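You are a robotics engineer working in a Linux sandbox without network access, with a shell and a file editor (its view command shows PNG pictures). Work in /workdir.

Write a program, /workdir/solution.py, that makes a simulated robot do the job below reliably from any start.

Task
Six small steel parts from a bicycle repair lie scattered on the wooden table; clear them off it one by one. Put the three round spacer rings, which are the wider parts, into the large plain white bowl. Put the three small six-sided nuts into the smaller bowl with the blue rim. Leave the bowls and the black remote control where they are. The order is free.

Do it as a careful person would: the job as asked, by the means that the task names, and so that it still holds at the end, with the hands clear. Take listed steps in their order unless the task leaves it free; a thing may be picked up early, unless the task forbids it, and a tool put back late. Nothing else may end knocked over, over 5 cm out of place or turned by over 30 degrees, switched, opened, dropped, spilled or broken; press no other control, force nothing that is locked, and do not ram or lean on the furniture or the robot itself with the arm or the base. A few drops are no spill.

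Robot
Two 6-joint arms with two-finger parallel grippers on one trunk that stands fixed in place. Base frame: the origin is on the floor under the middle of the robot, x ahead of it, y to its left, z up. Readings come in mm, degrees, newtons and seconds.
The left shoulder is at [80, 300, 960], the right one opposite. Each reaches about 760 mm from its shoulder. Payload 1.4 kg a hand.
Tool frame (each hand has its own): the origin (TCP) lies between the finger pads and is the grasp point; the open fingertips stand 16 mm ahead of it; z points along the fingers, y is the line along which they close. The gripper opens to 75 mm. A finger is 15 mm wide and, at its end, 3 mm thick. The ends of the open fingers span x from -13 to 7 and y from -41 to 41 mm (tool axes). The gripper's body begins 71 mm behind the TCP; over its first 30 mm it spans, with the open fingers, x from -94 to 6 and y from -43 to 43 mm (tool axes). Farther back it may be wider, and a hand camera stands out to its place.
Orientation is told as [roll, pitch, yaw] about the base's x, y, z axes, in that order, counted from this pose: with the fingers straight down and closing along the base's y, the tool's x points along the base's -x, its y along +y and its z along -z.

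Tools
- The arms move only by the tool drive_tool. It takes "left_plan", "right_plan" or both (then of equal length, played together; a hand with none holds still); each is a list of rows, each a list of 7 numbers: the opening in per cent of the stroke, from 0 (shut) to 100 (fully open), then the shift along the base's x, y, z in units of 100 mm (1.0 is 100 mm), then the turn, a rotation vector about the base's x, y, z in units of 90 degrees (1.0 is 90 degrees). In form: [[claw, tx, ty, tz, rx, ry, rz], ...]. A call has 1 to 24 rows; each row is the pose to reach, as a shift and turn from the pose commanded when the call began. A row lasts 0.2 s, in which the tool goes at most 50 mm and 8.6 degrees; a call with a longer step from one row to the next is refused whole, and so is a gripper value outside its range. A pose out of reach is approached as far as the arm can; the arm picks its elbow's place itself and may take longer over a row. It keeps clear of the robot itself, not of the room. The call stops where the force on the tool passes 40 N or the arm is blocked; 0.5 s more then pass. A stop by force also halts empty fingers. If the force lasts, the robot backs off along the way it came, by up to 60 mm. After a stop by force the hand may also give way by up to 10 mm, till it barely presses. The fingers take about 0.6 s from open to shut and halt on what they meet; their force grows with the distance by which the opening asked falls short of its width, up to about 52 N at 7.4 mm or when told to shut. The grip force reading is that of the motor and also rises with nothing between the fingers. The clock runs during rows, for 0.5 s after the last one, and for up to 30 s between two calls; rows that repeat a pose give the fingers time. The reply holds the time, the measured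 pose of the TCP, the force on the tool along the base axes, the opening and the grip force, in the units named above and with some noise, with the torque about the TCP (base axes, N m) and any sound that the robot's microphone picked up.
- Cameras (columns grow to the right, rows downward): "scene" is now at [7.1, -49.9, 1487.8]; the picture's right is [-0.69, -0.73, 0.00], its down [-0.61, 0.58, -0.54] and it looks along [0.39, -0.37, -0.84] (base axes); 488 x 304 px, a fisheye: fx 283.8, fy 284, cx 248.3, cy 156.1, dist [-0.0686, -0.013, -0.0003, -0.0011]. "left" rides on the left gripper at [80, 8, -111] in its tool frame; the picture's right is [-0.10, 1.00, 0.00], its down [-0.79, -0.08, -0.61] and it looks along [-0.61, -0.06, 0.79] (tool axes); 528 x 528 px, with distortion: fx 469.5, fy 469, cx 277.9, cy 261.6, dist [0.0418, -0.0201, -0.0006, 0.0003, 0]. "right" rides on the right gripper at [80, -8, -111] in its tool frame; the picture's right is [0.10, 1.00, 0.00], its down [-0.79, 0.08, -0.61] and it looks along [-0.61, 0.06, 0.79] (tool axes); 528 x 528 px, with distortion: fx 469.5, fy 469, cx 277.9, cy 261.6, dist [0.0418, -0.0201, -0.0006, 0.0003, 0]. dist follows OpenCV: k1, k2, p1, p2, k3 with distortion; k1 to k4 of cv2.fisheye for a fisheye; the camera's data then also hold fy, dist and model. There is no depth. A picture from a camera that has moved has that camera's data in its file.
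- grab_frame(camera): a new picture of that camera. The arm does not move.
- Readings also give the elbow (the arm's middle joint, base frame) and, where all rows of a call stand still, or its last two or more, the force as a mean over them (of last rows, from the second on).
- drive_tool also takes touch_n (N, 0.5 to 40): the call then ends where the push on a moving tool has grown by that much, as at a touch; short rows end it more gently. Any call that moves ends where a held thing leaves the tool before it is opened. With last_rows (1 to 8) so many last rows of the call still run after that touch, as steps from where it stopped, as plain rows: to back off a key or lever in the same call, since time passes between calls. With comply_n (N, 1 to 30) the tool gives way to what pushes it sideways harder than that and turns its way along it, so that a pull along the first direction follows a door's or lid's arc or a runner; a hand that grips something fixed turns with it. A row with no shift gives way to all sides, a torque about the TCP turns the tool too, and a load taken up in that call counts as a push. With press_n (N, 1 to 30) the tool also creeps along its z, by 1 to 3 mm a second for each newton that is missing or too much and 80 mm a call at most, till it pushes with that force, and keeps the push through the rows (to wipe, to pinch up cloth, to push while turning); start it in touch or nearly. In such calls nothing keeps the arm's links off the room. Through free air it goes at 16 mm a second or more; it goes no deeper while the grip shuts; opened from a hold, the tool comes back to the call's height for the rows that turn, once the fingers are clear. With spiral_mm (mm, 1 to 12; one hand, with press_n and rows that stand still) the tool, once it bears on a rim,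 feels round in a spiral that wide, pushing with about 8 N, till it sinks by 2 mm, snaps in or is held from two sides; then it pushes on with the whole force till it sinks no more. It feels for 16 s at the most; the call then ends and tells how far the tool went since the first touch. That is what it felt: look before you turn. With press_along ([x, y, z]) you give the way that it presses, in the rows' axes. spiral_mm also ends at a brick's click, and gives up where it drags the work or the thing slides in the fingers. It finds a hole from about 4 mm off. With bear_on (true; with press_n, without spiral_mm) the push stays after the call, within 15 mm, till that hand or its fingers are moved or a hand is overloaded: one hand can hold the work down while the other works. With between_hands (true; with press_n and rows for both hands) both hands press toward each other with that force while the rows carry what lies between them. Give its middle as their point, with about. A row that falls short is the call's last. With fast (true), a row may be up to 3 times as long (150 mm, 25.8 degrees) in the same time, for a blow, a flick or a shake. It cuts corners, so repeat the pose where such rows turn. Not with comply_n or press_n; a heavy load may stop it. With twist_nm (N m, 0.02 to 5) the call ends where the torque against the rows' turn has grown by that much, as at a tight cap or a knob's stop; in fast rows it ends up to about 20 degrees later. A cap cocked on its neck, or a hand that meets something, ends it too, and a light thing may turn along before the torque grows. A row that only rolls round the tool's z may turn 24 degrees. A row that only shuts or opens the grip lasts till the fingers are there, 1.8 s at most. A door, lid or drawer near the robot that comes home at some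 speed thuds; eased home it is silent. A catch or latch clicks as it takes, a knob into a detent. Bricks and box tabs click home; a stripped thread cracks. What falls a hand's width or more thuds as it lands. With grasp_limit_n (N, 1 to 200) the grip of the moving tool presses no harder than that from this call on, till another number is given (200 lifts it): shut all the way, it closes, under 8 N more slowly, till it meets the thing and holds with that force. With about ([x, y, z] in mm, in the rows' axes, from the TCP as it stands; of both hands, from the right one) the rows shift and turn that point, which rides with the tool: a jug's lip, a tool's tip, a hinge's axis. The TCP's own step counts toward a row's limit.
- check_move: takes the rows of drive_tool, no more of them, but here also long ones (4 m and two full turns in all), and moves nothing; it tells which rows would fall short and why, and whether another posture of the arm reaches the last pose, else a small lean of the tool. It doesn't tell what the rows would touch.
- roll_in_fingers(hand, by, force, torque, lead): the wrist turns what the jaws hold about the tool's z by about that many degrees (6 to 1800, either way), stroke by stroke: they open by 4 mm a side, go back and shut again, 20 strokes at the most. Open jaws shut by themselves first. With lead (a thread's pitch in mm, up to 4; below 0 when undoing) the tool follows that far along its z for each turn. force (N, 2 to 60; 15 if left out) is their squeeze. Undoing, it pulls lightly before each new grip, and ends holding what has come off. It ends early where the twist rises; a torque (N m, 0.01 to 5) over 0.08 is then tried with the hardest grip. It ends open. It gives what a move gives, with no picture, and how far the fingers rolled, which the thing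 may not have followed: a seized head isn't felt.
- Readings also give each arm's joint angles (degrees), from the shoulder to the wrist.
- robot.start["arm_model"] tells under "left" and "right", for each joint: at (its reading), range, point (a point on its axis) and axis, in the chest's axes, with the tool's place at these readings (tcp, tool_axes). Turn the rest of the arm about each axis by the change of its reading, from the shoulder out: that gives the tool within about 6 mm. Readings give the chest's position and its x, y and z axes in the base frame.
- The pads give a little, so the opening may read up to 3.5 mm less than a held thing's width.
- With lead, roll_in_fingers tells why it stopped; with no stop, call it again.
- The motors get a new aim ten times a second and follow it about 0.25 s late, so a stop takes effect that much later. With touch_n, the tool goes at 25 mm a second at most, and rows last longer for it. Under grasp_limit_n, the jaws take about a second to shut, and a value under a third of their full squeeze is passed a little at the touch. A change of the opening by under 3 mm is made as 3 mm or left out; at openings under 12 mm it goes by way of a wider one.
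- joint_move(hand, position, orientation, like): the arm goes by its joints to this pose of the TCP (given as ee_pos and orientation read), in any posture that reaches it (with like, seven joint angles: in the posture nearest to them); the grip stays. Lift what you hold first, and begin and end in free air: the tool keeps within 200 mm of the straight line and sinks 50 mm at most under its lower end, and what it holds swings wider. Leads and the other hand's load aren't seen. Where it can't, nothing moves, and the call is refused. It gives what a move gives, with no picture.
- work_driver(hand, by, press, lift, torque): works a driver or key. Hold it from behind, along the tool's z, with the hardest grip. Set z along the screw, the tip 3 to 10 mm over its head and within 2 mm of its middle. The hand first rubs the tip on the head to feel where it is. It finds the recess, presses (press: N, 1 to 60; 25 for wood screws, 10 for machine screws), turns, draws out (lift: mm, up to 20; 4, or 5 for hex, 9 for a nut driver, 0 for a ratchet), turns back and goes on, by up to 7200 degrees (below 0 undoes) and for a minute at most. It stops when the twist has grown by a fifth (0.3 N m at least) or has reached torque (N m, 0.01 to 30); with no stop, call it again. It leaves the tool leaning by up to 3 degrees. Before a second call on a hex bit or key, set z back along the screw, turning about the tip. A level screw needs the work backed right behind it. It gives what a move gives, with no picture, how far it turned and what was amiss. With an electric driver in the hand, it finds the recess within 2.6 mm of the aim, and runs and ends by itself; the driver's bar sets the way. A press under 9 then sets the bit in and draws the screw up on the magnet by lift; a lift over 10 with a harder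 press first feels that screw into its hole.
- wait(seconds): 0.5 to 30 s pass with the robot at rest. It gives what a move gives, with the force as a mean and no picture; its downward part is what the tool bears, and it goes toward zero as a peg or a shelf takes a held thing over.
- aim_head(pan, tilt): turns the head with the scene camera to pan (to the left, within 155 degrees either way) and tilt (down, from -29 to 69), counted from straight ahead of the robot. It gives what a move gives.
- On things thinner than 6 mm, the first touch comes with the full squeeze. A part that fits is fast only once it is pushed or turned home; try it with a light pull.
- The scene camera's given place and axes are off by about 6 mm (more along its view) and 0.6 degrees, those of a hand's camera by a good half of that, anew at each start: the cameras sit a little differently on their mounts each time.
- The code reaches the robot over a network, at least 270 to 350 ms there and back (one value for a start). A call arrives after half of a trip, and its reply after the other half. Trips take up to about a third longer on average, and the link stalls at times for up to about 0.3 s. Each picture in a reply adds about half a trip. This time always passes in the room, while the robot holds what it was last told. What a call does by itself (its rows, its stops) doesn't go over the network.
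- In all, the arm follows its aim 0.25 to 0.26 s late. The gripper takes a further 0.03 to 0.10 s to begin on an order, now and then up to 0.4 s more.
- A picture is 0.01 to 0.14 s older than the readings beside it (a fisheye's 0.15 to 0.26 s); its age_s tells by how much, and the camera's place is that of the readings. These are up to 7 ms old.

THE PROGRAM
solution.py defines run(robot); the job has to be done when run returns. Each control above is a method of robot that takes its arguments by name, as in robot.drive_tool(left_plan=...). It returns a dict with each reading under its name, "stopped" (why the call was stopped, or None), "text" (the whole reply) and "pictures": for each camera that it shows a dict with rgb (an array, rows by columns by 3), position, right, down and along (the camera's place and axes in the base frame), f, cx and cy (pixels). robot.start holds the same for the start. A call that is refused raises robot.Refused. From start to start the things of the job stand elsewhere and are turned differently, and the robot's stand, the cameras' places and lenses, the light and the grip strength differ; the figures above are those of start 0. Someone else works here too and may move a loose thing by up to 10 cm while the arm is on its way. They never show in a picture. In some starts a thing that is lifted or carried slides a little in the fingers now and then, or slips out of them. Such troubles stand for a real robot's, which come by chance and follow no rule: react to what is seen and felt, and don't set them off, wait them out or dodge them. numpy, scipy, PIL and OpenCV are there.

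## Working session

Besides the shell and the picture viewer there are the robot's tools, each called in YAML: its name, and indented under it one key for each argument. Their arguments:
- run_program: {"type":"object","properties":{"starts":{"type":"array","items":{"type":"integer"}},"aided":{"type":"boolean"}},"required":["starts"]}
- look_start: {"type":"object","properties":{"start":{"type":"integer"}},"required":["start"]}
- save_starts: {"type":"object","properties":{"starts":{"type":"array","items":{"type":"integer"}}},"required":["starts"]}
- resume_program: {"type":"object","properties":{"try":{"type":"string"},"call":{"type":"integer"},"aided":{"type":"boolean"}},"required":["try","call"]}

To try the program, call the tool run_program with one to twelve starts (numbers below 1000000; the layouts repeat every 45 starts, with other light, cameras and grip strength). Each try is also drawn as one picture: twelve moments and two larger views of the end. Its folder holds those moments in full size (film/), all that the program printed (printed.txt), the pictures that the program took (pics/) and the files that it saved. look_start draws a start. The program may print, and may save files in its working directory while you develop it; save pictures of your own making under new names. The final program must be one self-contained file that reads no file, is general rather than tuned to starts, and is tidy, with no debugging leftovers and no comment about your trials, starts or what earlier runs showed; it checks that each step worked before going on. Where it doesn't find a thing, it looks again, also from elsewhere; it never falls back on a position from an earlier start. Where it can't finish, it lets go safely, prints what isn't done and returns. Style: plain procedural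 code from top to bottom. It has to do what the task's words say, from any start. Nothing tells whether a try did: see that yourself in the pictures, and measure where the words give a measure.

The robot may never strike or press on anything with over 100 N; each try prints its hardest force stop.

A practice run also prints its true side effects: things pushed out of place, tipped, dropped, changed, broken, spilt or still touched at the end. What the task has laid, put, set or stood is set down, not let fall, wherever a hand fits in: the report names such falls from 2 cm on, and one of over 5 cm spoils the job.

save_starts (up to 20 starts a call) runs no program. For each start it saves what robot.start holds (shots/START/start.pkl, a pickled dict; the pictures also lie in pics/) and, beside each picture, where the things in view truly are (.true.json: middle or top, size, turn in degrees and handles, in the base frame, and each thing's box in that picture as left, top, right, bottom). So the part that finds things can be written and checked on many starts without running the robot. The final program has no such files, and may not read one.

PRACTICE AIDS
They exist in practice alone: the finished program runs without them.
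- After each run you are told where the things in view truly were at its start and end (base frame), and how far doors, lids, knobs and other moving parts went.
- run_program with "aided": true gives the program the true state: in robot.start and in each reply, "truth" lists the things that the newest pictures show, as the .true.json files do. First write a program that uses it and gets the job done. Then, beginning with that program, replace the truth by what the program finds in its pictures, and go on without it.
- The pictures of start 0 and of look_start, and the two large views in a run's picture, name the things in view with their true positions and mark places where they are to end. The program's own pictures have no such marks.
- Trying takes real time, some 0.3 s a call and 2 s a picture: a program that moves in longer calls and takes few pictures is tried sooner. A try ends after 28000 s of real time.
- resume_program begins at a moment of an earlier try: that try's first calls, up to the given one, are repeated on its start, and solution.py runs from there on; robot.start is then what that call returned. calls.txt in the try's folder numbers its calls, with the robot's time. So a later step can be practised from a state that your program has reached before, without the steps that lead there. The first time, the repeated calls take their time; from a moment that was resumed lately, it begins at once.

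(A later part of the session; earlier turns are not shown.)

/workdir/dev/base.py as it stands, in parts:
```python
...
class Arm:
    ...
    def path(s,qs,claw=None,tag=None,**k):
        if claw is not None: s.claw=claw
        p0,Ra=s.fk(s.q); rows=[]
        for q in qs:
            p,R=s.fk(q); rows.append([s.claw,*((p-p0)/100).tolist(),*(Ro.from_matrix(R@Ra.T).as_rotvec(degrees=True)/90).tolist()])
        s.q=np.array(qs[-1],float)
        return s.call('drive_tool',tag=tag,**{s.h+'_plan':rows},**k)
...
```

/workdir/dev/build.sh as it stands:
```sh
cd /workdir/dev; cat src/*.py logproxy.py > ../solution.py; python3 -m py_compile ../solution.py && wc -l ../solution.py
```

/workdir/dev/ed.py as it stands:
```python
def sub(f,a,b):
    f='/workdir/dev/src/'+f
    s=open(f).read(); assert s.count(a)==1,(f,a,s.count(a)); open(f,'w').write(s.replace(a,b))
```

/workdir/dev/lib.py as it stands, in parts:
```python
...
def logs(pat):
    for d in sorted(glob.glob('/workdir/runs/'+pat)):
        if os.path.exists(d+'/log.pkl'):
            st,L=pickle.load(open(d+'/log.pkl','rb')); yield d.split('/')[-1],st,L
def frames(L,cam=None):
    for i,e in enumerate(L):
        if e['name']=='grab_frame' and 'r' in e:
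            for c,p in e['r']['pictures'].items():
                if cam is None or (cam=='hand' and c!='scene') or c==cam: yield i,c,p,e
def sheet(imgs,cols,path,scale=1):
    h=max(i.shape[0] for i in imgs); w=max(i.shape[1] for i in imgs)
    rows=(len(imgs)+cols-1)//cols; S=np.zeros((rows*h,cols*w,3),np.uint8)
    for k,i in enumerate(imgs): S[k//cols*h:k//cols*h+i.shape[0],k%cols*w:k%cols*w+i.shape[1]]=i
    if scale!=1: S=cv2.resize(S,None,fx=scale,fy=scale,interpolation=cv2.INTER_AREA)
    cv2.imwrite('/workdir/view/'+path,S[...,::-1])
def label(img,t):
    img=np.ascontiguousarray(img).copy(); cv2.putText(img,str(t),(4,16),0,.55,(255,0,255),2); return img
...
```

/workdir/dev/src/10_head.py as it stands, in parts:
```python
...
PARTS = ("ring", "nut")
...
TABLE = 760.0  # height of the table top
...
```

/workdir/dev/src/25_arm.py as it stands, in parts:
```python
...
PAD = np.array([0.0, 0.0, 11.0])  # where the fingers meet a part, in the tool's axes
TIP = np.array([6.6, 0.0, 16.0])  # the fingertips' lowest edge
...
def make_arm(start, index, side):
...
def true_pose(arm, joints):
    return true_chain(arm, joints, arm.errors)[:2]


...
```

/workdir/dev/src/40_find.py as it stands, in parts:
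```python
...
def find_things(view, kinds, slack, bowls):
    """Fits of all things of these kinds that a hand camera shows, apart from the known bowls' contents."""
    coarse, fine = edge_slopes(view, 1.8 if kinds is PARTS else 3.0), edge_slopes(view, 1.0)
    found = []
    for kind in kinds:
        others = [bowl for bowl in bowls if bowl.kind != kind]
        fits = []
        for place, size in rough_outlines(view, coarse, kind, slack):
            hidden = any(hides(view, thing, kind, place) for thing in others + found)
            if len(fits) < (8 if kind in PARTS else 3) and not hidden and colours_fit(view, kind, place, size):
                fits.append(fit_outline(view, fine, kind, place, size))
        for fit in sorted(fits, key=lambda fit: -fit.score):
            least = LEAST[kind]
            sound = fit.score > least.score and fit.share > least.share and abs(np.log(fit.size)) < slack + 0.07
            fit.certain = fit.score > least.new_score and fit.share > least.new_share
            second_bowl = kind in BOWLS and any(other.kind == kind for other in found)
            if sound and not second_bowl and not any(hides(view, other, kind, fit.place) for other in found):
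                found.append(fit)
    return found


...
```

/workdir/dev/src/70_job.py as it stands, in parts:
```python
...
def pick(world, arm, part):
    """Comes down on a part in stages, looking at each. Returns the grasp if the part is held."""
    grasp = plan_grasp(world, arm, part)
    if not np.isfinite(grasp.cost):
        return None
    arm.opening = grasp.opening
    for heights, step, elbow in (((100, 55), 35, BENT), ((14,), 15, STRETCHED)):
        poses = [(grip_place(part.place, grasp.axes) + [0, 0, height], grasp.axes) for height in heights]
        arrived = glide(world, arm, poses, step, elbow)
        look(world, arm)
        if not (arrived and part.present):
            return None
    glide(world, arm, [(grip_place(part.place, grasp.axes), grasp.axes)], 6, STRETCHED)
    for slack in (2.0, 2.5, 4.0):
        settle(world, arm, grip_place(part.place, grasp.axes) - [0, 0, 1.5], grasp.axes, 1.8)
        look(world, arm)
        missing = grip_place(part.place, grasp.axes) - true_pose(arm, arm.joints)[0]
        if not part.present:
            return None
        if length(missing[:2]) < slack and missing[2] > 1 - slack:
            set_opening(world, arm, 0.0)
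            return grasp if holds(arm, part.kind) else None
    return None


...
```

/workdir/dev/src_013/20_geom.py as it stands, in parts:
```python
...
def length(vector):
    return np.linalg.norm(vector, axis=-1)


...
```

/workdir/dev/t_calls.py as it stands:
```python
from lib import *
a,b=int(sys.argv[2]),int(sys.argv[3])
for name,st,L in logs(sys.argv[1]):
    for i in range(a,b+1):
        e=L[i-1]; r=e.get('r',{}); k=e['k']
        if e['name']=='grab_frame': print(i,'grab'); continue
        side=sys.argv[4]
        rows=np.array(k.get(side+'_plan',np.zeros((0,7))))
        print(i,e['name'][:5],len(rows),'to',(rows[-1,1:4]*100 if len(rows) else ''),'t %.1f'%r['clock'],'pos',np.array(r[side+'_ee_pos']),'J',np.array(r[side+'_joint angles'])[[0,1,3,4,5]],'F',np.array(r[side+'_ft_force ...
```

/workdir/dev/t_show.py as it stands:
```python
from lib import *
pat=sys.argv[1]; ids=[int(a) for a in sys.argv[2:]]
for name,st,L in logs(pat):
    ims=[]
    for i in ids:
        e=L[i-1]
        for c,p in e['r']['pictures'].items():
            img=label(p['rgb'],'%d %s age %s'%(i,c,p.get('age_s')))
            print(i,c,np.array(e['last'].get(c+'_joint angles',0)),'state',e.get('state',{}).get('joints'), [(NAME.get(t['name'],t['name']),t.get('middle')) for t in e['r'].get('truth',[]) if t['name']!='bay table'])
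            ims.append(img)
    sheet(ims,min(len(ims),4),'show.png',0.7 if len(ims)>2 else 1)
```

```bash
cd /workdir; for d in runs/015_*; do echo "== $d"; grep -E "DROP|FAILED|STOPPED|REFUSED|SWEEP|NO ARM|GONE|NEW|cpu|release" $d/notes.txt | awk '$1>45' | cut -c1-130; done
cat > dev/t_last.py <<'EOF'
# the last hand-camera pictures of each run, cut to the two bowls
from lib import *
tiles=[]
for name,st,L in logs(sys.argv[1]):
    F=[(i,c,p,e) for i,c,p,e in frames(L,'hand')][-4:]
    for i,c,p,e in F:
        tiles.append(label(cv2.resize(p['rgb'][:330,60:500],None,fx=.8,fy=.8,interpolation=cv2.INTER_AREA),name[-3:]+' '+c))
sheet(tiles,4,'last.png')
EOF
cd dev; python3 t_last.py "015_*"
```

```text
== runs/015_start162
  48 look right seen [] GONE n0
  48 pick right nut 0 [ 252.7 -280.2] FAILED present False width 45.1 elbow 149.7
  55 look right seen ['n2', 'r6', 'n7', 'w8', 'n10'] NEW n10 [ 333.7 -234. ]
  73 DROP at [ 450.8 -182.7  859.7]
  76 BRING FAILED nut width 0.0 [ 500.8 -206.6  859.1]
  83 look right seen ['n2', 'r6', 'b9', 'n10', 'n11'] NEW n11 [ 412.6 -187.6]
 103 release OK 15.6 head 12 tilt 16 [ 500.3 -209.5  788.2]
 125 release OK 21.9 head 12 tilt 8 [ 483.  -198.7  794.8]
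 147 release OK 21.5 head 12 tilt 20 [ 490.5 -217.6  794.8]
 163 DROP at [340.2 137.3 880.7]
 166 BRING FAILED ring width 0.0 [381.7  98.1 879. ]
 173 look left seen ['r5', 'w8', 'r12'] NEW r12 [321.8 149.8]
 213 pick right ring 12 [318.7 151.1] FAILED present True width 59.6 elbow 54.6
 246 DROP at [429.9   2.6 881. ]
 249 BRING FAILED ring width 0.0 [499.7 -16.6 876.2]
 299 release OK 18.4 head -36 tilt 20 [504.6 -15.3 789.8]
 326 pick right ring 12 [318.7 151. ] FAILED present True width 57.4 elbow 53.9
 377 release OK 25.8 head 33 tilt 16 [476.   -4.6 797.9]
 393 SWEEP
 444 look right seen ['w8', 'b9', 'r13'] NEW r13 [409.6  14.4]
 469 release OK 26.7 head -36 tilt 40 [488.  -28.3 798.3]
 486 cpu 146.4
== runs/015_start163
  46 look right seen ['n7', 'n8', 'n9'] GONE n3
  62 DROP at [463.  -97.9 856.4]
  65 BRING FAILED nut width 0.0 [ 603.7 -113.3  922.7]
  75 look right seen ['r6', 'n8', 'w10', 'n13'] NEW n13 [464.1 -80.8]
  94 release OK 20.5 head 19 tilt 48 [690.6 -81.5 789.4]
 117 release OK 27.1 head 34 tilt 50 [682.  -84.4 795.8]
 140 release OK 28.3 head 19 tilt 44 [673.3 -90.6 797.9]
 158 DROP at [432.3  53.3 881.3]
 161 BRING FAILED ring width 0.0 [596.8 152.7 941.4]
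 168 look left seen ['b11', 'r14'] NEW r14 [414.   46.6]
 198 DROP at [442.3  64.6 881.3]
 201 BRING FAILED ring width 0.0 [596.3 152.  942.3]
 208 look left seen ['r15'] NEW r15 [416.6  52.9]
 246 release OK 24.1 head -15 tilt 44 [683.2 131.9 792.9]
 271 release OK 33.2 head -15 tilt 40 [669.1 131.7 802.6]
 298 release OK 29.7 head -15 tilt 40 [669.8 131.  800.4]
 315 cpu 111.1
== runs/015_start165
  50 DROP at [ 532.4 -296.   857.9]
  53 BRING FAILED nut width 0.0 [ 646.8 -322.1  862.2]
  60 look right seen ['r1', 'n4', 'b9', 'n10'] NEW n10 [ 492.9 -292.3]
  83 release OK 17.0 head -2 tilt 32 [ 644.3 -324.5  788.2]
 106 release OK 24.4 head -2 tilt 28 [ 635.7 -315.1  796.1]
 135 release OK 23.3 head -2 tilt 32 [ 633.1 -332.5  796.6]
 150 DROP at [ 405.8 -329.6  840.6]
 153 BRING FAILED ring width 0.0 [ 482.4 -237.9  883.4]
 160 look right seen ['r1', 'b9', 'r11'] NEW r11 [ 395.9 -333.2]
 188 DROP at [ 396.5 -327.6  865.9]
 191 BRING FAILED ring width 0.0 [ 475.3 -233.9  882. ]
 198 look right seen ['r1', 'b9', 'r12'] NEW r12 [ 384.8 -330.2]
 239 release OK 21.5 head 22 tilt 32 [606.5 -82.2 791.8]
 264 release OK 30.6 head 52 tilt 28 [580.1 -68.4 801.3]
 288 release OK 29.4 head 22 tilt 24 [578.6 -94.8 800.5]
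 305 cpu 102.7
== runs/015_start166
  50 DROP at [ 483.2 -152.9  822.9]
  53 BRING FAILED nut width 0.0 [ 609.9 -122.6  931.6]
  60 look right seen ['n2', 'n3', 'b6', 'n11'] NEW n11 [ 469.8 -148.7]
  83 release OK 39.7 head 18 tilt 62 [726.4 -86.  806.2]
 106 release OK 40.4 head 18 tilt 60 [717.7 -86.8 807.2]
 116 look right seen [] GONE n3
 116 pick right nut 3 [ 558.4 -295.2] FAILED present False width 47.1 elbow 48.8
 123 look right seen ['b6', 'n12'] NEW n12 [ 554.  -203.1]
 159 release OK 40.4 head 18 tilt 60 [717.  -83.  807.2]
 177 DROP at [450.7  63.7 882.2]
 180 BRING FAILED ring width 0.0 [601.7 205.9 939.6]
 187 look left seen ['r7', 'r13'] NEW r13 [417.9  78.1]
 217 DROP at [412.7  67.8 871.9]
 220 BRING FAILED ring width 0.0 [601.  206.4 940.9]
 227 look left seen ['b6', 'r7', 'r14'] NEW r14 [413.7  77.8]
 266 release OK 23.3 head -10 tilt 40 [689.7 196.1 792.7]
 289 release OK 32.3 head -10 tilt 36 [661.4 195.1 802.2]
 314 release OK 31.0 head -25 tilt 40 [676.3 183.  801.3]
 331 cpu 117.3
== runs/015_start168
  54 DROP at [525.2 -64.6 858.7]
  57 BRING FAILED nut width 0.0 [566.  -77.  906.2]
  64 look right seen ['r0', 'r1', 'n2', 'n3', 'b8', 'n10'] NEW n10 [512.4 -42.3]
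  88 release OK 19.5 head 24 tilt 48 [652.8 -37.3 789. ]
 111 release OK 25.1 head 24 tilt 40 [636.4 -46.  796.3]
 134 release OK 23.2 head 24 tilt 40 [637.  -44.8 795.2]
 139 look left seen ['r6', 'w9'] GONE r5
 150 DROP at [472.2 271.1 857.5]
 153 BRING FAILED ring width 0.0 [619.5 271.3 941. ]
 160 look left seen ['r0', 'w9', 'r11'] NEW r11 [462.1 277.5]
 190 DROP at [461.1 269.5 856.6]
 193 BRING FAILED ring width 0.0 [616.6 269.9 939.2]
 200 look left seen ['r0', 'w9', 'r12'] NEW r12 [448.9 276.4]
 240 release OK 24.1 head -3 tilt 44 [707.8 267.2 792.9]
 267 release OK 32.4 head -3 tilt 36 [679.9 266.9 802.3]
 297 release OK 32.4 head -3 tilt 36 [679.9 267.5 802.3]
 314 cpu 103.8
== runs/015_start169
  57 DROP at [ 572.7 -135.6  872.7]
  60 BRING FAILED nut width 0.0 [ 601.1 -173.   923. ]
  67 look right seen ['n0', 'w6', 'b7', 'n8'] NEW n8 [ 546.8 -115.1]
  90 release OK 19.9 head 13 tilt 40 [ 673.9 -155.2  790.2]
 113 release OK 25.6 head 13 tilt 40 [ 665.6 -155.3  796.3]
 138 release OK 23.2 head 13 tilt 40 [ 666.8 -154.8  795.2]
 161 DROP at [432.9  -0.3 823.5]
 164 BRING FAILED ring width 0.0 [609.4 102.9 925.6]
 171 look right seen ['r4', 'r5', 'r9'] NEW r9 [419.9  14.1]
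 205 DROP at [475.9  32.6 883. ]
 208 BRING FAILED ring width 0.0 [607.7 102.2 933.8]
 215 look left seen ['r4', 'b7', 'r10'] NEW r10 [466.1  39.5]
 265 release OK 26.9 head -20 tilt 48 [699.9  76.4 795.1]
 291 release OK 35.0 head -20 tilt 48 [685.3  76.  803.6]
 314 release OK 34.1 head -20 tilt 48 [685.3  75.7 803.6]
 331 cpu 114.7
```

View /workdir/view/last.png

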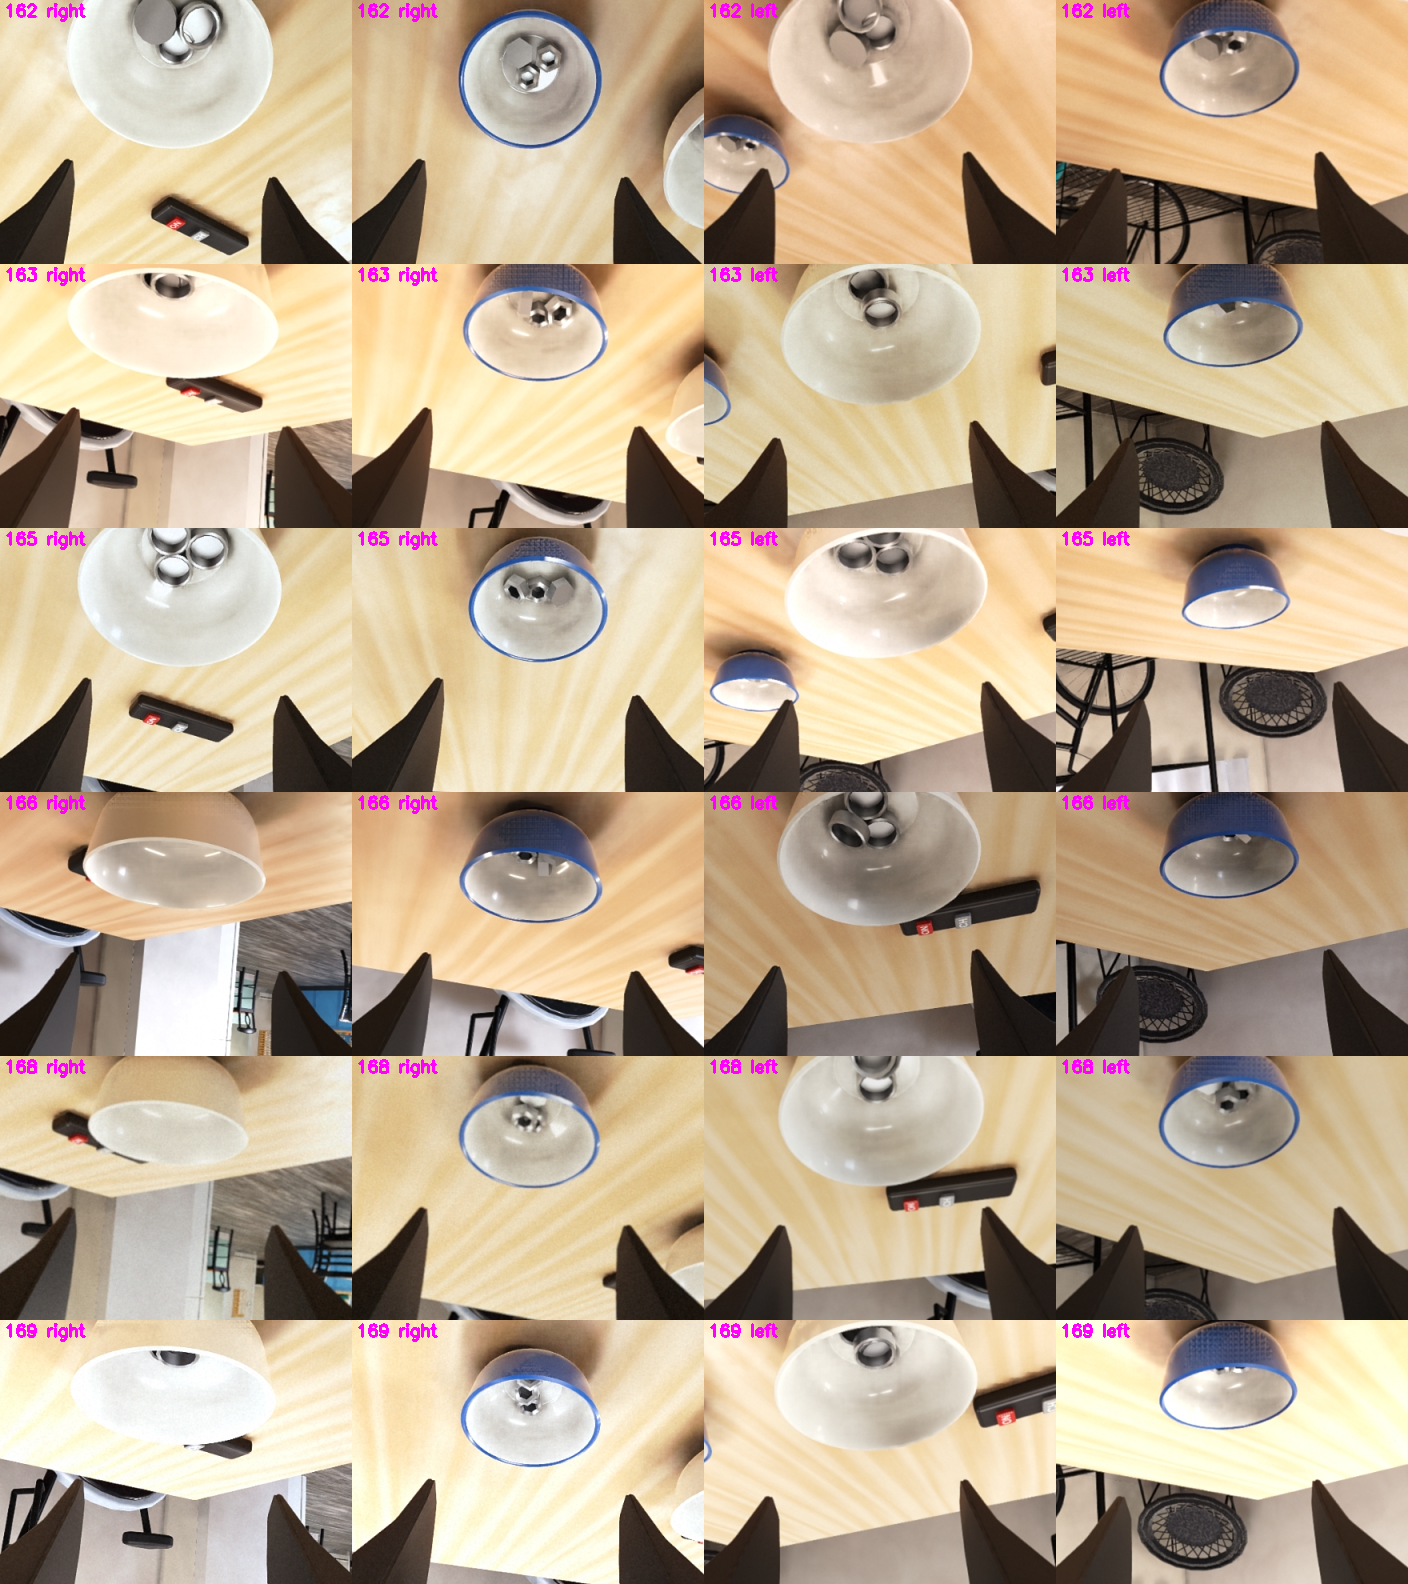

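```bash
cd /workdir; awk '$1>=195 && $1<=470' runs/015_start162/notes.txt | cut -c1-150 | head -120; cd dev; python3 t_show.py 015_start162 201 205 208 213 253 256 444 450 2>&1 | cut -c1-100
```

```text
 197 look right seen ['r12']
 203 look right seen ['r12']
 208 look right seen ['r12']
 213 look right seen ['r12']
 213 pick right ring 12 [318.7 151.1] FAILED present True width 59.6 elbow 54.6
 217 overview [[328.0, 136.0], [360.0, 34.0], [372.0, -106.0], [448.0, -18.0], [510.0, -218.0]]
 220 look right seen ['w8']
 223 look right seen ['b9']
 227 look left seen ['w8', 'b9']
 230 look left seen ['b9']
 233 look left seen ['r5', 'r6', 'w8', 'b9']
 236 look left seen ['r5']
 239 look left seen ['r5']
 245 look left seen ['r5']
 246 pick left ring 5 [329.3  32.4] OK present True width 28.9 elbow 109.0 cost 1.5 open 58.0 head -45 tilt 15
 246 DROP at [429.9   2.6 881. ]
 249 BRING FAILED ring width 0.0 [499.7 -16.6 876.2]
 253 overview [[328.0, 136.0], [372.0, -106.0], [448.0, -10.0], [510.0, -218.0], [562.0, -178.0]]
 256 look right seen ['w8']
 259 look right seen ['b9']
 263 look left seen ['w8', 'b9']
 266 look left seen ['b9']
 269 look left seen ['r6', 'w8', 'b9']
 272 look left seen ['r6']
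 275 look left seen ['r6']
 281 look left seen ['r6']
 286 look left seen ['r6']
 291 look left seen ['r6']
 292 pick left ring 6 [ 364.  -101.2] OK present True width 28.5 elbow 50.0 cost 1.0 open 58.0 head -53 tilt 10
 295 look left seen ['w8', 'b9']
 297   settle missing [ 0.2 -0.2  2.4] width 28.5
 299 release OK 18.4 head -36 tilt 20 [504.6 -15.3 789.8]
 304 look right seen ['r12']
 307 look right seen ['r12']
 310 look right seen ['r12']
 316 look right seen ['r12']
 321 look right seen ['r12']
 326 look right seen ['r12']
 326 pick right ring 12 [318.7 151. ] FAILED present True width 57.4 elbow 53.9
 330 overview [[328.0, 136.0], [448.0, -10.0], [500.0, -184.0], [504.0, -14.0], [562.0, -178.0]]
 333 look right seen ['w8']
 336 look right seen ['b9']
 340 look left seen ['w8', 'b9']
 343 look left seen ['b9']
 347 look right seen ['r12']
 350 look right seen ['r12']
 353 look right seen ['r12']
 359 look right seen ['r12']
 364 look right seen ['r12']
 369 look right seen ['r12']
 370 pick right ring 12 [319. 151.] OK present True width 29.6 elbow 54.0 cost 1.5 open 58.0 head 60 tilt 15
 373 look right seen ['w8']
 375   settle missing [0.3 0.8 0.5] width 29.6
 377 release OK 25.8 head 33 tilt 16 [476.   -4.6 797.9]
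 380 overview [[448.0, -8.0], [490.0, -214.0], [530.0, -8.0], [562.0, -178.0]]
 383 look right seen ['w8']
 386 look right seen ['b9']
 390 look left seen ['w8', 'b9']
 393 look left seen ['b9']
 393 SWEEP
 397 look right seen ['w8', 'b9']
 401 look left seen ['w8']
 405 look right seen ['b9']
 408 look right seen ['w8', 'b9']
 411 look right seen []
 414 look right seen []
 417 look right seen []
 420 look right seen []
 423 look right seen []
 426 look right seen ['b9']
 429 look right seen ['b9']
 432 look right seen ['b9']
 435 look right seen []
 438 look right seen []
 441 look right seen ['w8']
 444 look right seen ['w8', 'b9', 'r13'] NEW r13 [409.6  14.4]
 448 look left seen ['w8', 'b9', 'r13']
 451 look left seen []
 454 look left seen []
 460 look left seen []
 461 pick left ring 13 [410.3  15.4] OK present True width 28.9 elbow 122.5 cost 17.9 open 58.0 head -24 tilt 44
 464 look left seen ['w8', 'b9']
 467   settle missing [-1.   0.1 -1.4] width 28.5
 469 release OK 26.7 head -36 tilt 40 [488.  -28.3 798.3]
208 right [59.9 62.3  0.  54.  44.5 89.7  1.9] state [60.  62.3 54.  44.4 89.8  2. ] [('ring', None)
213 right [60.1 62.   0.  54.7 43.9 89.8  2.1] state [60.1 61.9 54.8 43.8 89.9  2.2] [('ring', None)
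253 scene 0 state None [('ring', None), ('white bowl', None), ('ring', None), ('ring', None), ('nut'
256 right [32.9 40.8  0.  44.2 75.8 89.8  1.7] state [32.9 40.7 44.3 75.7 89.8  1.7] [('ring', None)
444 right [32.4 31.9  0.  60.5 83.4 89.7  1.2] state [32.5 31.8 60.7 83.3 89.7  1.2] [('ring', None)
```

```bash
cd /workdir/dev; python3 t_show.py 015_start162 203 213 253 263 444 451 454 460 2>&1 | cut -c1-60;  python3 t_calls.py 015_start162 198 214 right | cut -c1-200
```

```text
203 right [60.  62.5  0.  53.6 44.9 89.8  2.1] state [60.1 6
213 right [60.1 62.   0.  54.7 43.9 89.8  2.1] state [60.1 6
253 scene 0 state None [('ring', None), ('white bowl', None)
263 left [35.9 35.4  0.  55.5 66.8 90.3  2.7] state [35.9 35
444 right [32.4 31.9  0.  60.5 83.4 89.7  1.2] state [32.5 3
451 left [ 42.6  23.4   0.  120.2  -8.5 103.5  16.9] state [
454 left [ 42.6  30.2   0.  122.1 -17.1 103.6  17. ] state [
460 left [ 42.7  33.5   0.  122.6 -20.8 103.7  17.2] state [
198 drive 5 to [ -0.6   0.6 -13.5] t 363.1 pos [327.3 166.5 789.1] J [60.  62.3 53.3 45.2 89.8] F [2.6 2.5 0.7] w 59.6 
199 drive 4 to [-1.4 -2.5 -8.5] t 364.7 pos [327.4 166.4 786.9] J [59.9 62.  54.6 44.  89.8] F [2.4 4.  4.5] w 59.6 
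200 drive 4 to [-3.8 -5.7 -6.7] t 366.4 pos [326.4 166.6 786.5] J [60.  61.9 54.9 43.8 89.7] F [-1.4 -3.5  4.3] w 59.6 
201 drive 4 to [2.2 3.3 0.8] t 368.0 pos [326.5 166.7 786.3] J [60.  62.5 53.6 44.9 89.8] F [-3.1 -6.4  3.4] w 59.6 
202 wait 0 to  t 369.6 pos [326.5 166.7 786.4] J [60.  62.5 53.6 44.9 89.8] F [-2.1 -5.9  4.3] w 59.6 
203 grab
204 drive 4 to [-1.  -1.9 -3.9] t 372.4 pos [326.6 166.8 786.4] J [60.  62.4 53.9 44.6 89.8] F [3.2 4.5 5.9] w 59.6 
205 drive 4 to [-1.1 -2.  -3.8] t 374.1 pos [326.5 166.8 786.4] J [60.  62.  54.8 43.8 89.7] F [5.3 9.1 7. ] w 59.6 
206 drive 4 to [3.3 5.6 8.4] t 375.9 pos [328.  165.5 786. ] J [59.8 62.3 54.1 44.4 89.7] F [ -5.9 -11.1   5.2] w 59.6 
207 wait 0 to  t 377.7 pos [327.4 166.4 786.3] J [59.9 62.3 54.  44.5 89.7] F [-4.  -6.5  4.4] w 59.6 
208 grab
209 drive 4 to [-2.1 -1.1 -2.5] t 380.5 pos [327.  166.8 786.3] J [60.  62.2 54.3 44.1 89.7] F [1.9 3.  5.8] w 59.6 
210 drive 4 to [-1.7 -1.5 -2.4] t 382.1 pos [326.2 166.8 786.3] J [60.1 62.3 54.2 44.3 89.8] F [1.7 1.5 6.7] w 59.6 
211 drive 4 to [-0.6 -1.7 -2.4] t 383.8 pos [326.1 166.7 786.1] J [60.1 62.  54.7 43.9 89.8] F [-0.9 -3.9  5.5] w 59.6 
212 wait 0 to  t 385.4 pos [326.1 166.7 786.1] J [60.1 62.  54.7 43.9 89.8] F [-1.9 -4.1  6.4] w 59.6 
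213 grab
214 drive 6 to [ -0.5  -0.8 103.7] t 388.6 pos [320.3 154.5 857.6] J [60.  60.1 41.5 62.6 90. ] F [ 8.1 12.   0.8] w 59.6 
```

View /workdir/view/show.png

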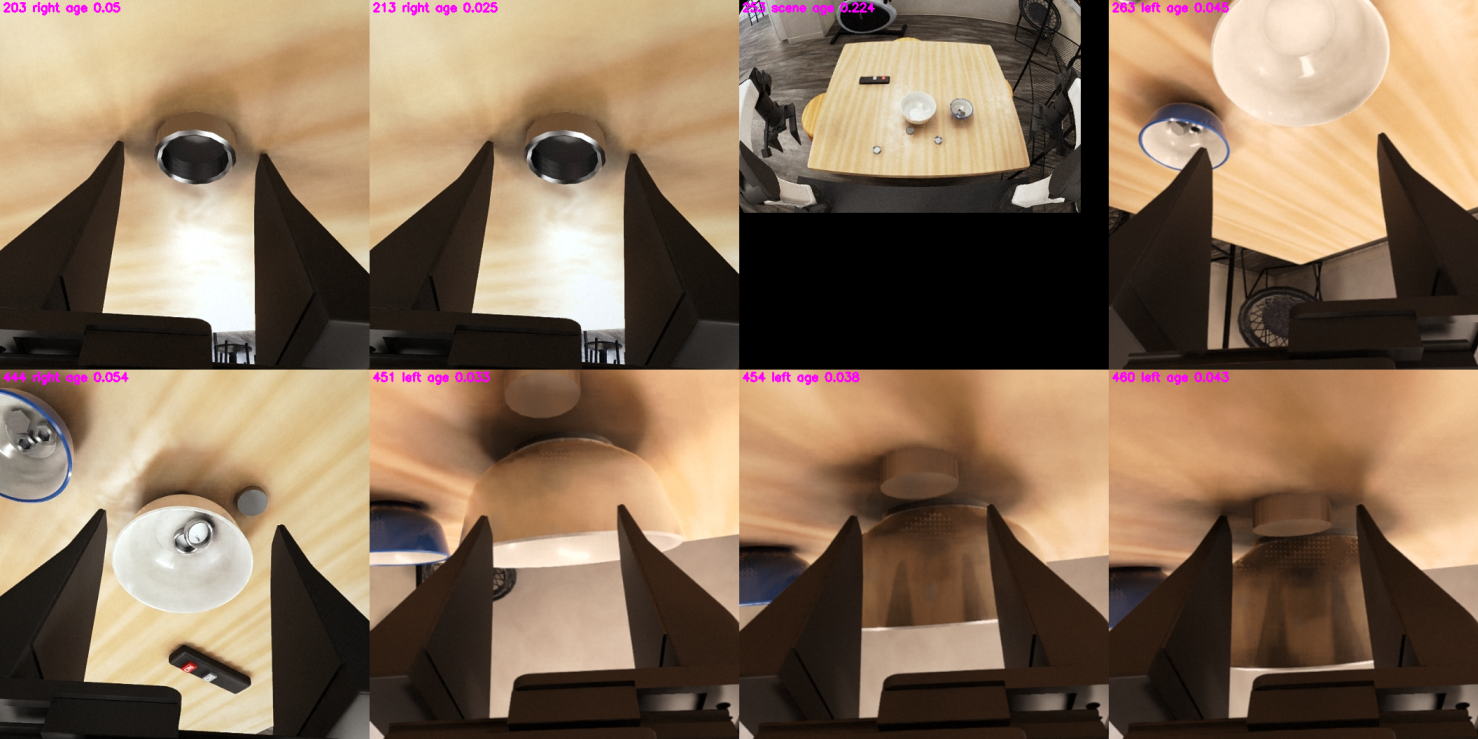

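```bash
cd /workdir/dev; cat > t_miss.py <<'EOF'
from lib import *
for name,st,L in logs(sys.argv[1]):
    arms={s:make_arm(st,i,s) for i,s in enumerate(('right','left'))}
    for i,c,p,e in frames(L,'hand'):
        s=e.get('state')
        if not s: continue
        a=arms[c]; a.errors=s['errors']; pl,ax=true_pose(a,s['joints']); tip=(pl+ax@TIP)[2]-TABLE
        if tip>8 or e['last'][c+'_width']<40: continue
        pad=pl+ax@PAD
        t=min((t for t in s['things'] if t[0] in PARTS and t[3]),key=lambda t:length(t[2]-pad[:2]),default=None)
        if t is None: continue
        d=np.r_[t[2]-pad[:2],0]; fwd=np.cross(ax[:,1],[0,0,1])
        nxt=L[i+1]; shut=nxt['name']=='drive_tool' and nxt['k'][c+'_plan'][0][0]==0
        cp,cax=true_pose(a,s['command'])
        print(name[-3:],i+1,c,t[0],'fwd %.1f side %.1f tip %.1f cmdtip %.1f roll %.1f'%(d@fwd,d@ax[:,1],tip,(cp+cax@TIP)[2]-TABLE,np.degrees(ax[2,1])),'seen' if t[4] else 'UNSEEN', 'F',np.array(e['last'][c+'_ft_force']), 'SHUT %.1f'%nxt['r'][c+'_width'] if shut else '')
EOF
python3 t_miss.py 015_start162; python3 t_miss.py "014_*" | awk '{print}' | cut -c1-120 | head -130
```

```text
162 67 right nut fwd -2.4 side -0.1 tip 1.2 cmdtip -10.4 roll 0.0 seen F [ 0.3  0.  11.1] 
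162 72 right nut fwd -2.8 side 0.3 tip 1.1 cmdtip -12.9 roll 0.1 seen F [ 2.2  1.2 12.7] SHUT 20.7
162 95 right nut fwd -0.9 side -0.8 tip 0.2 cmdtip -8.7 roll -0.0 seen F [-2.6 -1.4  9.7] SHUT 20.7
162 117 right nut fwd -0.5 side 0.8 tip 0.2 cmdtip -4.7 roll -0.2 UNSEEN F [ 1.7 -0.4  3.7] SHUT 20.7
162 139 right nut fwd 0.2 side 0.6 tip -0.4 cmdtip -6.1 roll 0.3 UNSEEN F [-1.4 -0.5  3.7] SHUT 20.7
162 162 left ring fwd -0.3 side 0.2 tip -0.3 cmdtip -4.7 roll 0.1 seen F [-2.9  1.6  4.2] SHUT 28.9
162 203 right ring fwd -2.8 side -0.1 tip 4.0 cmdtip -14.1 roll -0.0 seen F [-2.1 -5.9  4.3] 
162 208 right ring fwd -3.0 side 0.7 tip 3.7 cmdtip -13.8 roll -0.0 seen F [-4.  -6.5  4.4] 
162 213 right ring fwd -2.6 side -0.0 tip 3.4 cmdtip -20.8 roll -0.1 seen F [-1.9 -4.1  6.4] 
162 245 left ring fwd -1.6 side 0.1 tip 1.0 cmdtip -10.8 roll -0.0 seen F [-2.9  0.9  5.3] SHUT 28.9
162 281 left ring fwd -1.3 side -0.5 tip 3.3 cmdtip -2.0 roll -0.0 seen F [-2.   2.6  0.7] 
162 286 left ring fwd -5.3 side -0.1 tip 2.7 cmdtip -9.8 roll -0.0 seen F [ 3.1 -4.9  4.1] 
162 291 left ring fwd -3.1 side 0.1 tip 2.1 cmdtip -18.7 roll -0.1 seen F [0.4 0.4 5.5] SHUT 28.5
162 316 right ring fwd -2.2 side -1.8 tip 3.7 cmdtip -18.4 roll 0.3 seen F [2.4 5.2 7. ] 
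162 321 right ring fwd -2.0 side -1.1 tip 3.6 cmdtip -13.5 roll 0.1 seen F [-5.8 -8.5  3.7] 
162 326 right ring fwd -2.2 side -1.5 tip 3.2 cmdtip -20.0 roll 0.1 seen F [-0.3 -0.2  6.2] 
162 359 right ring fwd -1.2 side -1.3 tip 3.4 cmdtip -15.3 roll 0.4 seen F [-3.8 -5.6  4.5] 
162 364 right ring fwd -1.2 side -1.4 tip 3.2 cmdtip -21.6 roll 0.3 seen F [0.9 3.1 7.2] 
162 369 right ring fwd -2.6 side -1.0 tip 3.3 cmdtip -20.8 roll 0.1 seen F [-1.8 -4.   6.2] SHUT 29.6
162 460 left ring fwd -1.7 side 0.7 tip 0.3 cmdtip -10.7 roll -0.1 UNSEEN F [-1.7  1.4  3.6] SHUT 28.9
135 51 right nut fwd -1.1 side 0.6 tip -0.5 cmdtip -8.1 roll 0.1 UNSEEN F [ 1.1 -0.5  3.5] SHUT 20.7
135 76 right nut fwd 0.8 side 0.1 tip -0.7 cmdtip -8.9 roll -0.1 seen F [-3.8 -1.6  2.2] SHUT 20.7
135 99 right nut fwd 0.0 side -0.3 tip -0.7 cmdtip -10.0 roll 0.1 seen F [-1.9 -0.5  1.3] SHUT 20.7
135 124 right ring fwd -0.2 side -0.2 tip 0.1 cmdtip -6.9 roll 0.1 seen F [1.3 1.1 3.9] SHUT 30.6
135 149 right ring fwd -0.8 side -1.4 tip 1.7 cmdtip -2.1 roll 0.3 seen F [4.9 3.7 1.4] 
135 154 right ring fwd -46.4 side -248.2 tip 1.4 cmdtip -9.0 roll -0.2 UNSEEN F [2.1 1.5 3.3] 
135 177 right ring fwd -0.9 side -1.0 tip 1.1 cmdtip -14.7 roll 0.1 seen F [1.5 0.7 4. ] SHUT 29.9
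135 201 right ring fwd 0.6 side 0.4 tip -0.0 cmdtip -9.9 roll -0.2 seen F [4.2 0.4 3. ] SHUT 32.0
136 51 right nut fwd 0.2 side 0.3 tip -0.3 cmdtip -8.2 roll -0.1 seen F [0.2 0.  2.8] SHUT 20.9
136 73 right nut fwd 0.4 side -1.2 tip -1.0 cmdtip -9.2 roll 0.3 UNSEEN F [-1.2 -0.2  3. ] SHUT 20.9
136 98 right nut fwd -1.8 side -0.0 tip 0.1 cmdtip -13.9 roll -0.0 UNSEEN F [-2.2 -2.4  3. ] SHUT 18.3
136 123 left ring fwd -2.2 side 0.3 tip 0.4 cmdtip -17.4 roll -0.3 seen F [-0.9  0.6  4. ] 
136 128 left ring fwd -2.1 side 0.3 tip 0.3 cmdtip -19.5 roll -0.2 seen F [-4.5  4.1  3.4] 
136 133 left ring fwd -0.4 side -0.0 tip 0.9 cmdtip -6.2 roll -0.1 seen F [-3.6  3.4  1.4] SHUT 33.1
136 158 left ring fwd 0.1 side -0.3 tip -2.2 cmdtip -5.8 roll -0.1 seen F [-4.3  1.1  1.1] SHUT 31.9
136 184 right ring fwd -1.2 side 0.1 tip -1.1 cmdtip -7.5 roll 0.3 seen F [-5.9 -3.9  0.7] SHUT 29.0
137 54 left nut fwd -1.0 side -0.9 tip -0.5 cmdtip -9.2 roll 0.1 seen F [-0.9  1.5  3.1] SHUT 20.9
137 77 right nut fwd -0.1 side 0.2 tip -1.5 cmdtip -9.1 roll -0.4 seen F [ 0.4 -0.4  2.3] SHUT 20.9
137 102 right nut fwd -0.9 side -0.4 tip 0.1 cmdtip -12.2 roll 0.3 UNSEEN F [2.5 2.  4.2] SHUT 20.9
137 126 left ring fwd -0.4 side 0.1 tip -1.0 cmdtip -5.6 roll -0.1 seen F [-0.2  0.4  3. ] SHUT 32.7
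137 148 left ring fwd -0.5 side -0.0 tip -0.8 cmdtip -6.2 roll -0.2 seen F [-1.9  1.8  2.3] SHUT 32.9
137 170 left ring fwd 0.1 side -0.3 tip -1.1 cmdtip -8.2 roll -0.0 UNSEEN F [-0.8 -0.5  3.1] SHUT 31.9
139 48 left nut fwd -0.4 side -0.1 tip -0.1 cmdtip -11.6 roll -0.0 seen F [1.4 0.2 2.8] SHUT 21.0
139 74 right nut fwd 0.4 side 0.5 tip -2.2 cmdtip -9.5 roll 0.1 seen F [-6.2 -2.4  2.4] SHUT 21.0
139 97 right nut fwd 1.1 side 0.8 tip -1.5 cmdtip -11.2 roll -0.1 seen F [-2.3 -0.4  2.1] SHUT 21.0
139 123 left ring fwd -1.5 side 0.6 tip -0.6 cmdtip -6.3 roll 0.2 seen F [-0.5 -1.2  2.8] SHUT 30.0
139 147 left ring fwd -1.3 side -0.3 tip -0.4 cmdtip -9.9 roll -0.1 UNSEEN F [-1.3  1.5  4.5] SHUT 33.0
139 169 left ring fwd -0.3 side 0.3 tip -0.2 cmdtip -8.1 roll -0.0 seen F [-3.1  1.7  2.6] SHUT 29.5
140 52 right nut fwd 0.0 side -0.1 tip -0.7 cmdtip -8.2 roll -0.2 seen F [ 0.8 -0.2  0.9] SHUT 20.7
140 75 right nut fwd -0.6 side 0.1 tip -0.5 cmdtip -10.0 roll -0.1 seen F [3.  0.6 2.9] SHUT 20.7
140 98 right nut fwd -0.5 side -0.2 tip -0.3 cmdtip -9.1 roll -0.1 seen F [-1.   0.5  2.1] SHUT 20.7
140 123 right ring fwd -0.8 side 0.4 tip 1.3 cmdtip -14.1 roll -0.2 UNSEEN F [-4.3 -2.7  5.4] 
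140 128 right ring fwd -0.3 side 0.5 tip 1.1 cmdtip -20.9 roll -0.1 seen F [4.  1.1 6.8] SHUT 32.6
140 155 right ring fwd -1.3 side -0.0 tip 0.7 cmdtip 0.5 roll 0.0 seen F [ 2.5  1.  -0.1] SHUT 32.2
140 179 left ring fwd -0.3 side -0.2 tip -1.2 cmdtip -12.0 roll 0.2 UNSEEN F [-0.5  0.6  2.1] SHUT 31.8
144 98 right nut fwd -0.1 side -0.4 tip -0.6 cmdtip -7.8 roll 0.2 UNSEEN F [ 1.6 -0.4  2.2] SHUT 20.9
144 134 right nut fwd -0.6 side -0.6 tip -0.3 cmdtip -10.6 roll 0.0 seen F [-1.5 -1.5  2.6] SHUT 20.9
144 160 left ring fwd -0.9 side 1.6 tip 3.0 cmdtip -16.5 roll -0.3 seen F [-4.8  4.2  4.4] 
144 165 left ring fwd -0.7 side 1.4 tip 3.0 cmdtip -13.8 roll -0.2 seen F [-4.5  4.   3.6] 
144 170 left ring fwd -0.9 side 1.4 tip 2.7 cmdtip -18.7 roll -0.2 seen F [ 2.7 -4.9  6.5] SHUT 30.8
144 195 left ring fwd -0.6 side 0.7 tip 0.4 cmdtip -10.2 roll -0.0 seen F [-4.4  1.1  4.3] SHUT 28.8
144 221 right nut fwd -0.6 side 0.8 tip 0.4 cmdtip -15.3 roll 0.0 seen F [2.9 2.8 5.3] SHUT 20.9
144 246 left ring fwd 0.0 side 0.4 tip 0.4 cmdtip -10.0 roll 0.2 seen F [-7.  3.  3.] SHUT 28.8
146 53 right nut fwd -1.5 side -0.1 tip -0.5 cmdtip -8.4 roll 0.2 seen F [-2.6  0.2  3.3] SHUT 20.9
146 76 right nut fwd 0.1 side -0.6 tip -0.2 cmdtip -7.4 roll 0.2 seen F [-0.4  0.2  3. ] SHUT 20.9
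146 102 right nut fwd -1.8 side 0.6 tip 1.0 cmdtip -13.0 roll -0.0 seen F [ 0.4 -0.8  3.9] SHUT 20.9
146 127 right ring fwd -0.8 side -0.3 tip 0.8 cmdtip -9.4 roll 0.1 seen F [0.4 0.4 4.1] SHUT 32.1
146 151 right ring fwd -1.2 side -0.9 tip 0.5 cmdtip -13.5 roll 0.1 UNSEEN F [-0.7 -0.5  5.1] SHUT 28.8
146 178 left ring fwd -0.5 side -0.0 tip -1.1 cmdtip -9.4 roll 0.2 seen F [-1.2 -0.6  1.9] SHUT 31.6
148 58 right nut fwd -0.6 side 0.4 tip 0.0 cmdtip -10.2 roll -0.1 UNSEEN F [2.5 0.2 3.7] SHUT 20.9
148 81 right nut fwd 0.6 side -0.6 tip -0.5 cmdtip -9.1 roll -0.2 seen F [1.3 1.1 3.6] SHUT 20.7
148 105 right nut fwd 0.1 side 0.6 tip -1.3 cmdtip -9.4 roll 0.1 seen F [ 1.6 -0.8  2.8] SHUT 20.9
148 131 left ring fwd 0.7 side 0.4 tip 0.3 cmdtip -14.6 roll -0.3 UNSEEN F [-1.2  0.2  4.5] SHUT 30.4
148 156 left ring fwd -0.9 side -0.5 tip -0.0 cmdtip -13.3 roll 0.0 seen F [-4.9  2.4  3.1] SHUT 28.9
148 181 left ring fwd -1.0 side 0.7 tip -0.7 cmdtip -9.2 roll -0.1 seen F [-4.2 -0.6  2.6] SHUT 28.9
151 54 right nut fwd 0.6 side 0.3 tip -1.6 cmdtip -6.9 roll -0.3 seen F [-1.  -1.6  2.6] SHUT 20.8
151 80 right nut fwd 0.2 side 0.3 tip 0.0 cmdtip -8.5 roll -0.2 UNSEEN F [-5.2 -3.   3.3] SHUT 20.8
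151 103 right nut fwd 0.9 side 0.1 tip -1.3 cmdtip -8.3 roll 0.1 seen F [-7.3  0.8 -0.3] SHUT 20.8
151 129 left ring fwd -0.7 side 1.0 tip 0.8 cmdtip -13.9 roll -0.1 seen F [ 2.7 -2.5  3.8] SHUT 28.8
151 154 left ring fwd -0.9 side -0.0 tip 0.1 cmdtip -13.0 roll 0.1 seen F [-4.6  2.4  3. ] SHUT 28.8
151 177 left ring fwd 0.5 side 1.0 tip -1.0 cmdtip -11.1 roll -0.2 seen F [-8.2  0.8  2.3] SHUT 28.8
155 51 right nut fwd -0.9 side -0.2 tip -0.6 cmdtip -6.4 roll -0.1 seen F [0.2 0.9 2.5] SHUT 21.0
155 73 right nut fwd 1.1 side 0.1 tip -1.0 cmdtip -9.4 roll 0.0 UNSEEN F [-3.5  0.   2.8] SHUT 21.0
155 95 right nut fwd -1.3 side 0.6 tip -0.9 cmdtip -10.1 roll 0.0 seen F [ 2.5 -0.4  2.4] SHUT 21.0
155 119 right ring fwd 137.0 side -83.6 tip 0.6 cmdtip -11.1 roll 0.1 UNSEEN F [-2.3 -2.3  2.4] 
155 142 right ring fwd -0.8 side -0.8 tip 0.6 cmdtip -12.1 roll 0.1 seen F [1.5 1.5 3.9] SHUT 28.7
155 167 right ring fwd -0.1 side 0.5 tip -0.2 cmdtip -4.7 roll -0.1 seen F [-0.5 -1.1  1.9] SHUT 32.9
155 190 right ring fwd -0.1 side -0.2 tip -0.6 cmdtip -12.7 roll 0.3 UNSEEN F [-4.9 -3.4  1.9] SHUT 32.9
158 48 right nut fwd -0.8 side 0.1 tip -0.8 cmdtip -6.3 roll -0.0 seen F [0.6 1.8 2.1] SHUT 20.9
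158 72 right nut fwd 0.0 side -0.6 tip -1.4 cmdtip -7.2 roll 0.2 seen F [1.1 1.6 1. ] SHUT 20.9
158 94 right nut fwd 0.7 side -0.7 tip -2.2 cmdtip -8.2 roll 0.0 seen F [-3.8 -0.3  1.2] SHUT 20.9
158 117 left ring fwd 0.3 side 0.5 tip -0.4 cmdtip -7.0 roll 0.0 seen F [-1.6 -0.2  3.1] SHUT 32.0
158 141 left ring fwd 0.2 side 0.2 tip 0.5 cmdtip -8.0 roll 0.0 seen F [-5.4  2.2  4. ] SHUT 32.2
158 166 left ring fwd -0.4 side 0.9 tip 0.9 cmdtip -0.5 roll -0.1 seen F [ 2.1 -1.1  0.6] SHUT 32.6
159 60 right nut fwd -0.5 side 0.8 tip -0.3 cmdtip -6.5 roll -0.1 seen F [-3.3 -2.4  4.2] SHUT 20.8
159 83 right nut fwd 0.0 side -0.7 tip -1.1 cmdtip -7.0 roll 0.1 seen F [-1.9  0.   3. ] SHUT 21.0
159 106 right nut fwd 0.5 side 0.5 tip -1.0 cmdtip -10.9 roll -0.1 seen F [-5.2 -0.9  2.3] SHUT 20.8
159 133 left ring fwd -2.3 side 1.1 tip 0.4 cmdtip -12.1 roll -0.4 seen F [ 3.2 -2.3  4.8] 
159 138 left ring fwd -1.9 side 0.8 tip 0.2 cmdtip -15.7 roll -0.3 seen F [-0.6 -0.5  5.2] SHUT 32.8
159 164 left ring fwd -1.9 side -0.7 tip 1.3 cmdtip -12.4 roll -0.0 seen F [-4.3  5.5  2.7] 
159 169 left ring fwd -1.7 side -0.5 tip 1.2 cmdtip -21.0 roll -0.1 seen F [ 4.2 -2.3  6.8] SHUT 33.0
159 192 left ring fwd 0.9 side -0.8 tip -1.6 cmdtip -11.2 roll 0.0 seen F [-7.5  2.   1.9] SHUT 29.0
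```

```bash
cd /workdir; python3 - <<'EOF'
import sys; sys.path.insert(0,'/workdir/dev')
from ed import sub
sub('70_job.py','    for slack in (2.0, 2.5, 4.0):\n','    for slack, hover in ((2.0, 1.5), (2.5, 2.5), (4.0, 5.5)):\n')
sub('70_job.py','missing[2] > 1 - slack:','-missing[2] < hover:')
sub('40_find.py','''            sound = fit.score > least.score and fit.share > least.share and abs(np.log(fit.size)) < slack + 0.07
''','''            right_size = np.exp(-slack - 0.07) < fit.size < np.exp(slack + 0.07)
            sound = fit.score > least.score and fit.share > least.share and right_size
''')
EOF
sh dev/build.sh
```

```text
1149 ../solution.py
```

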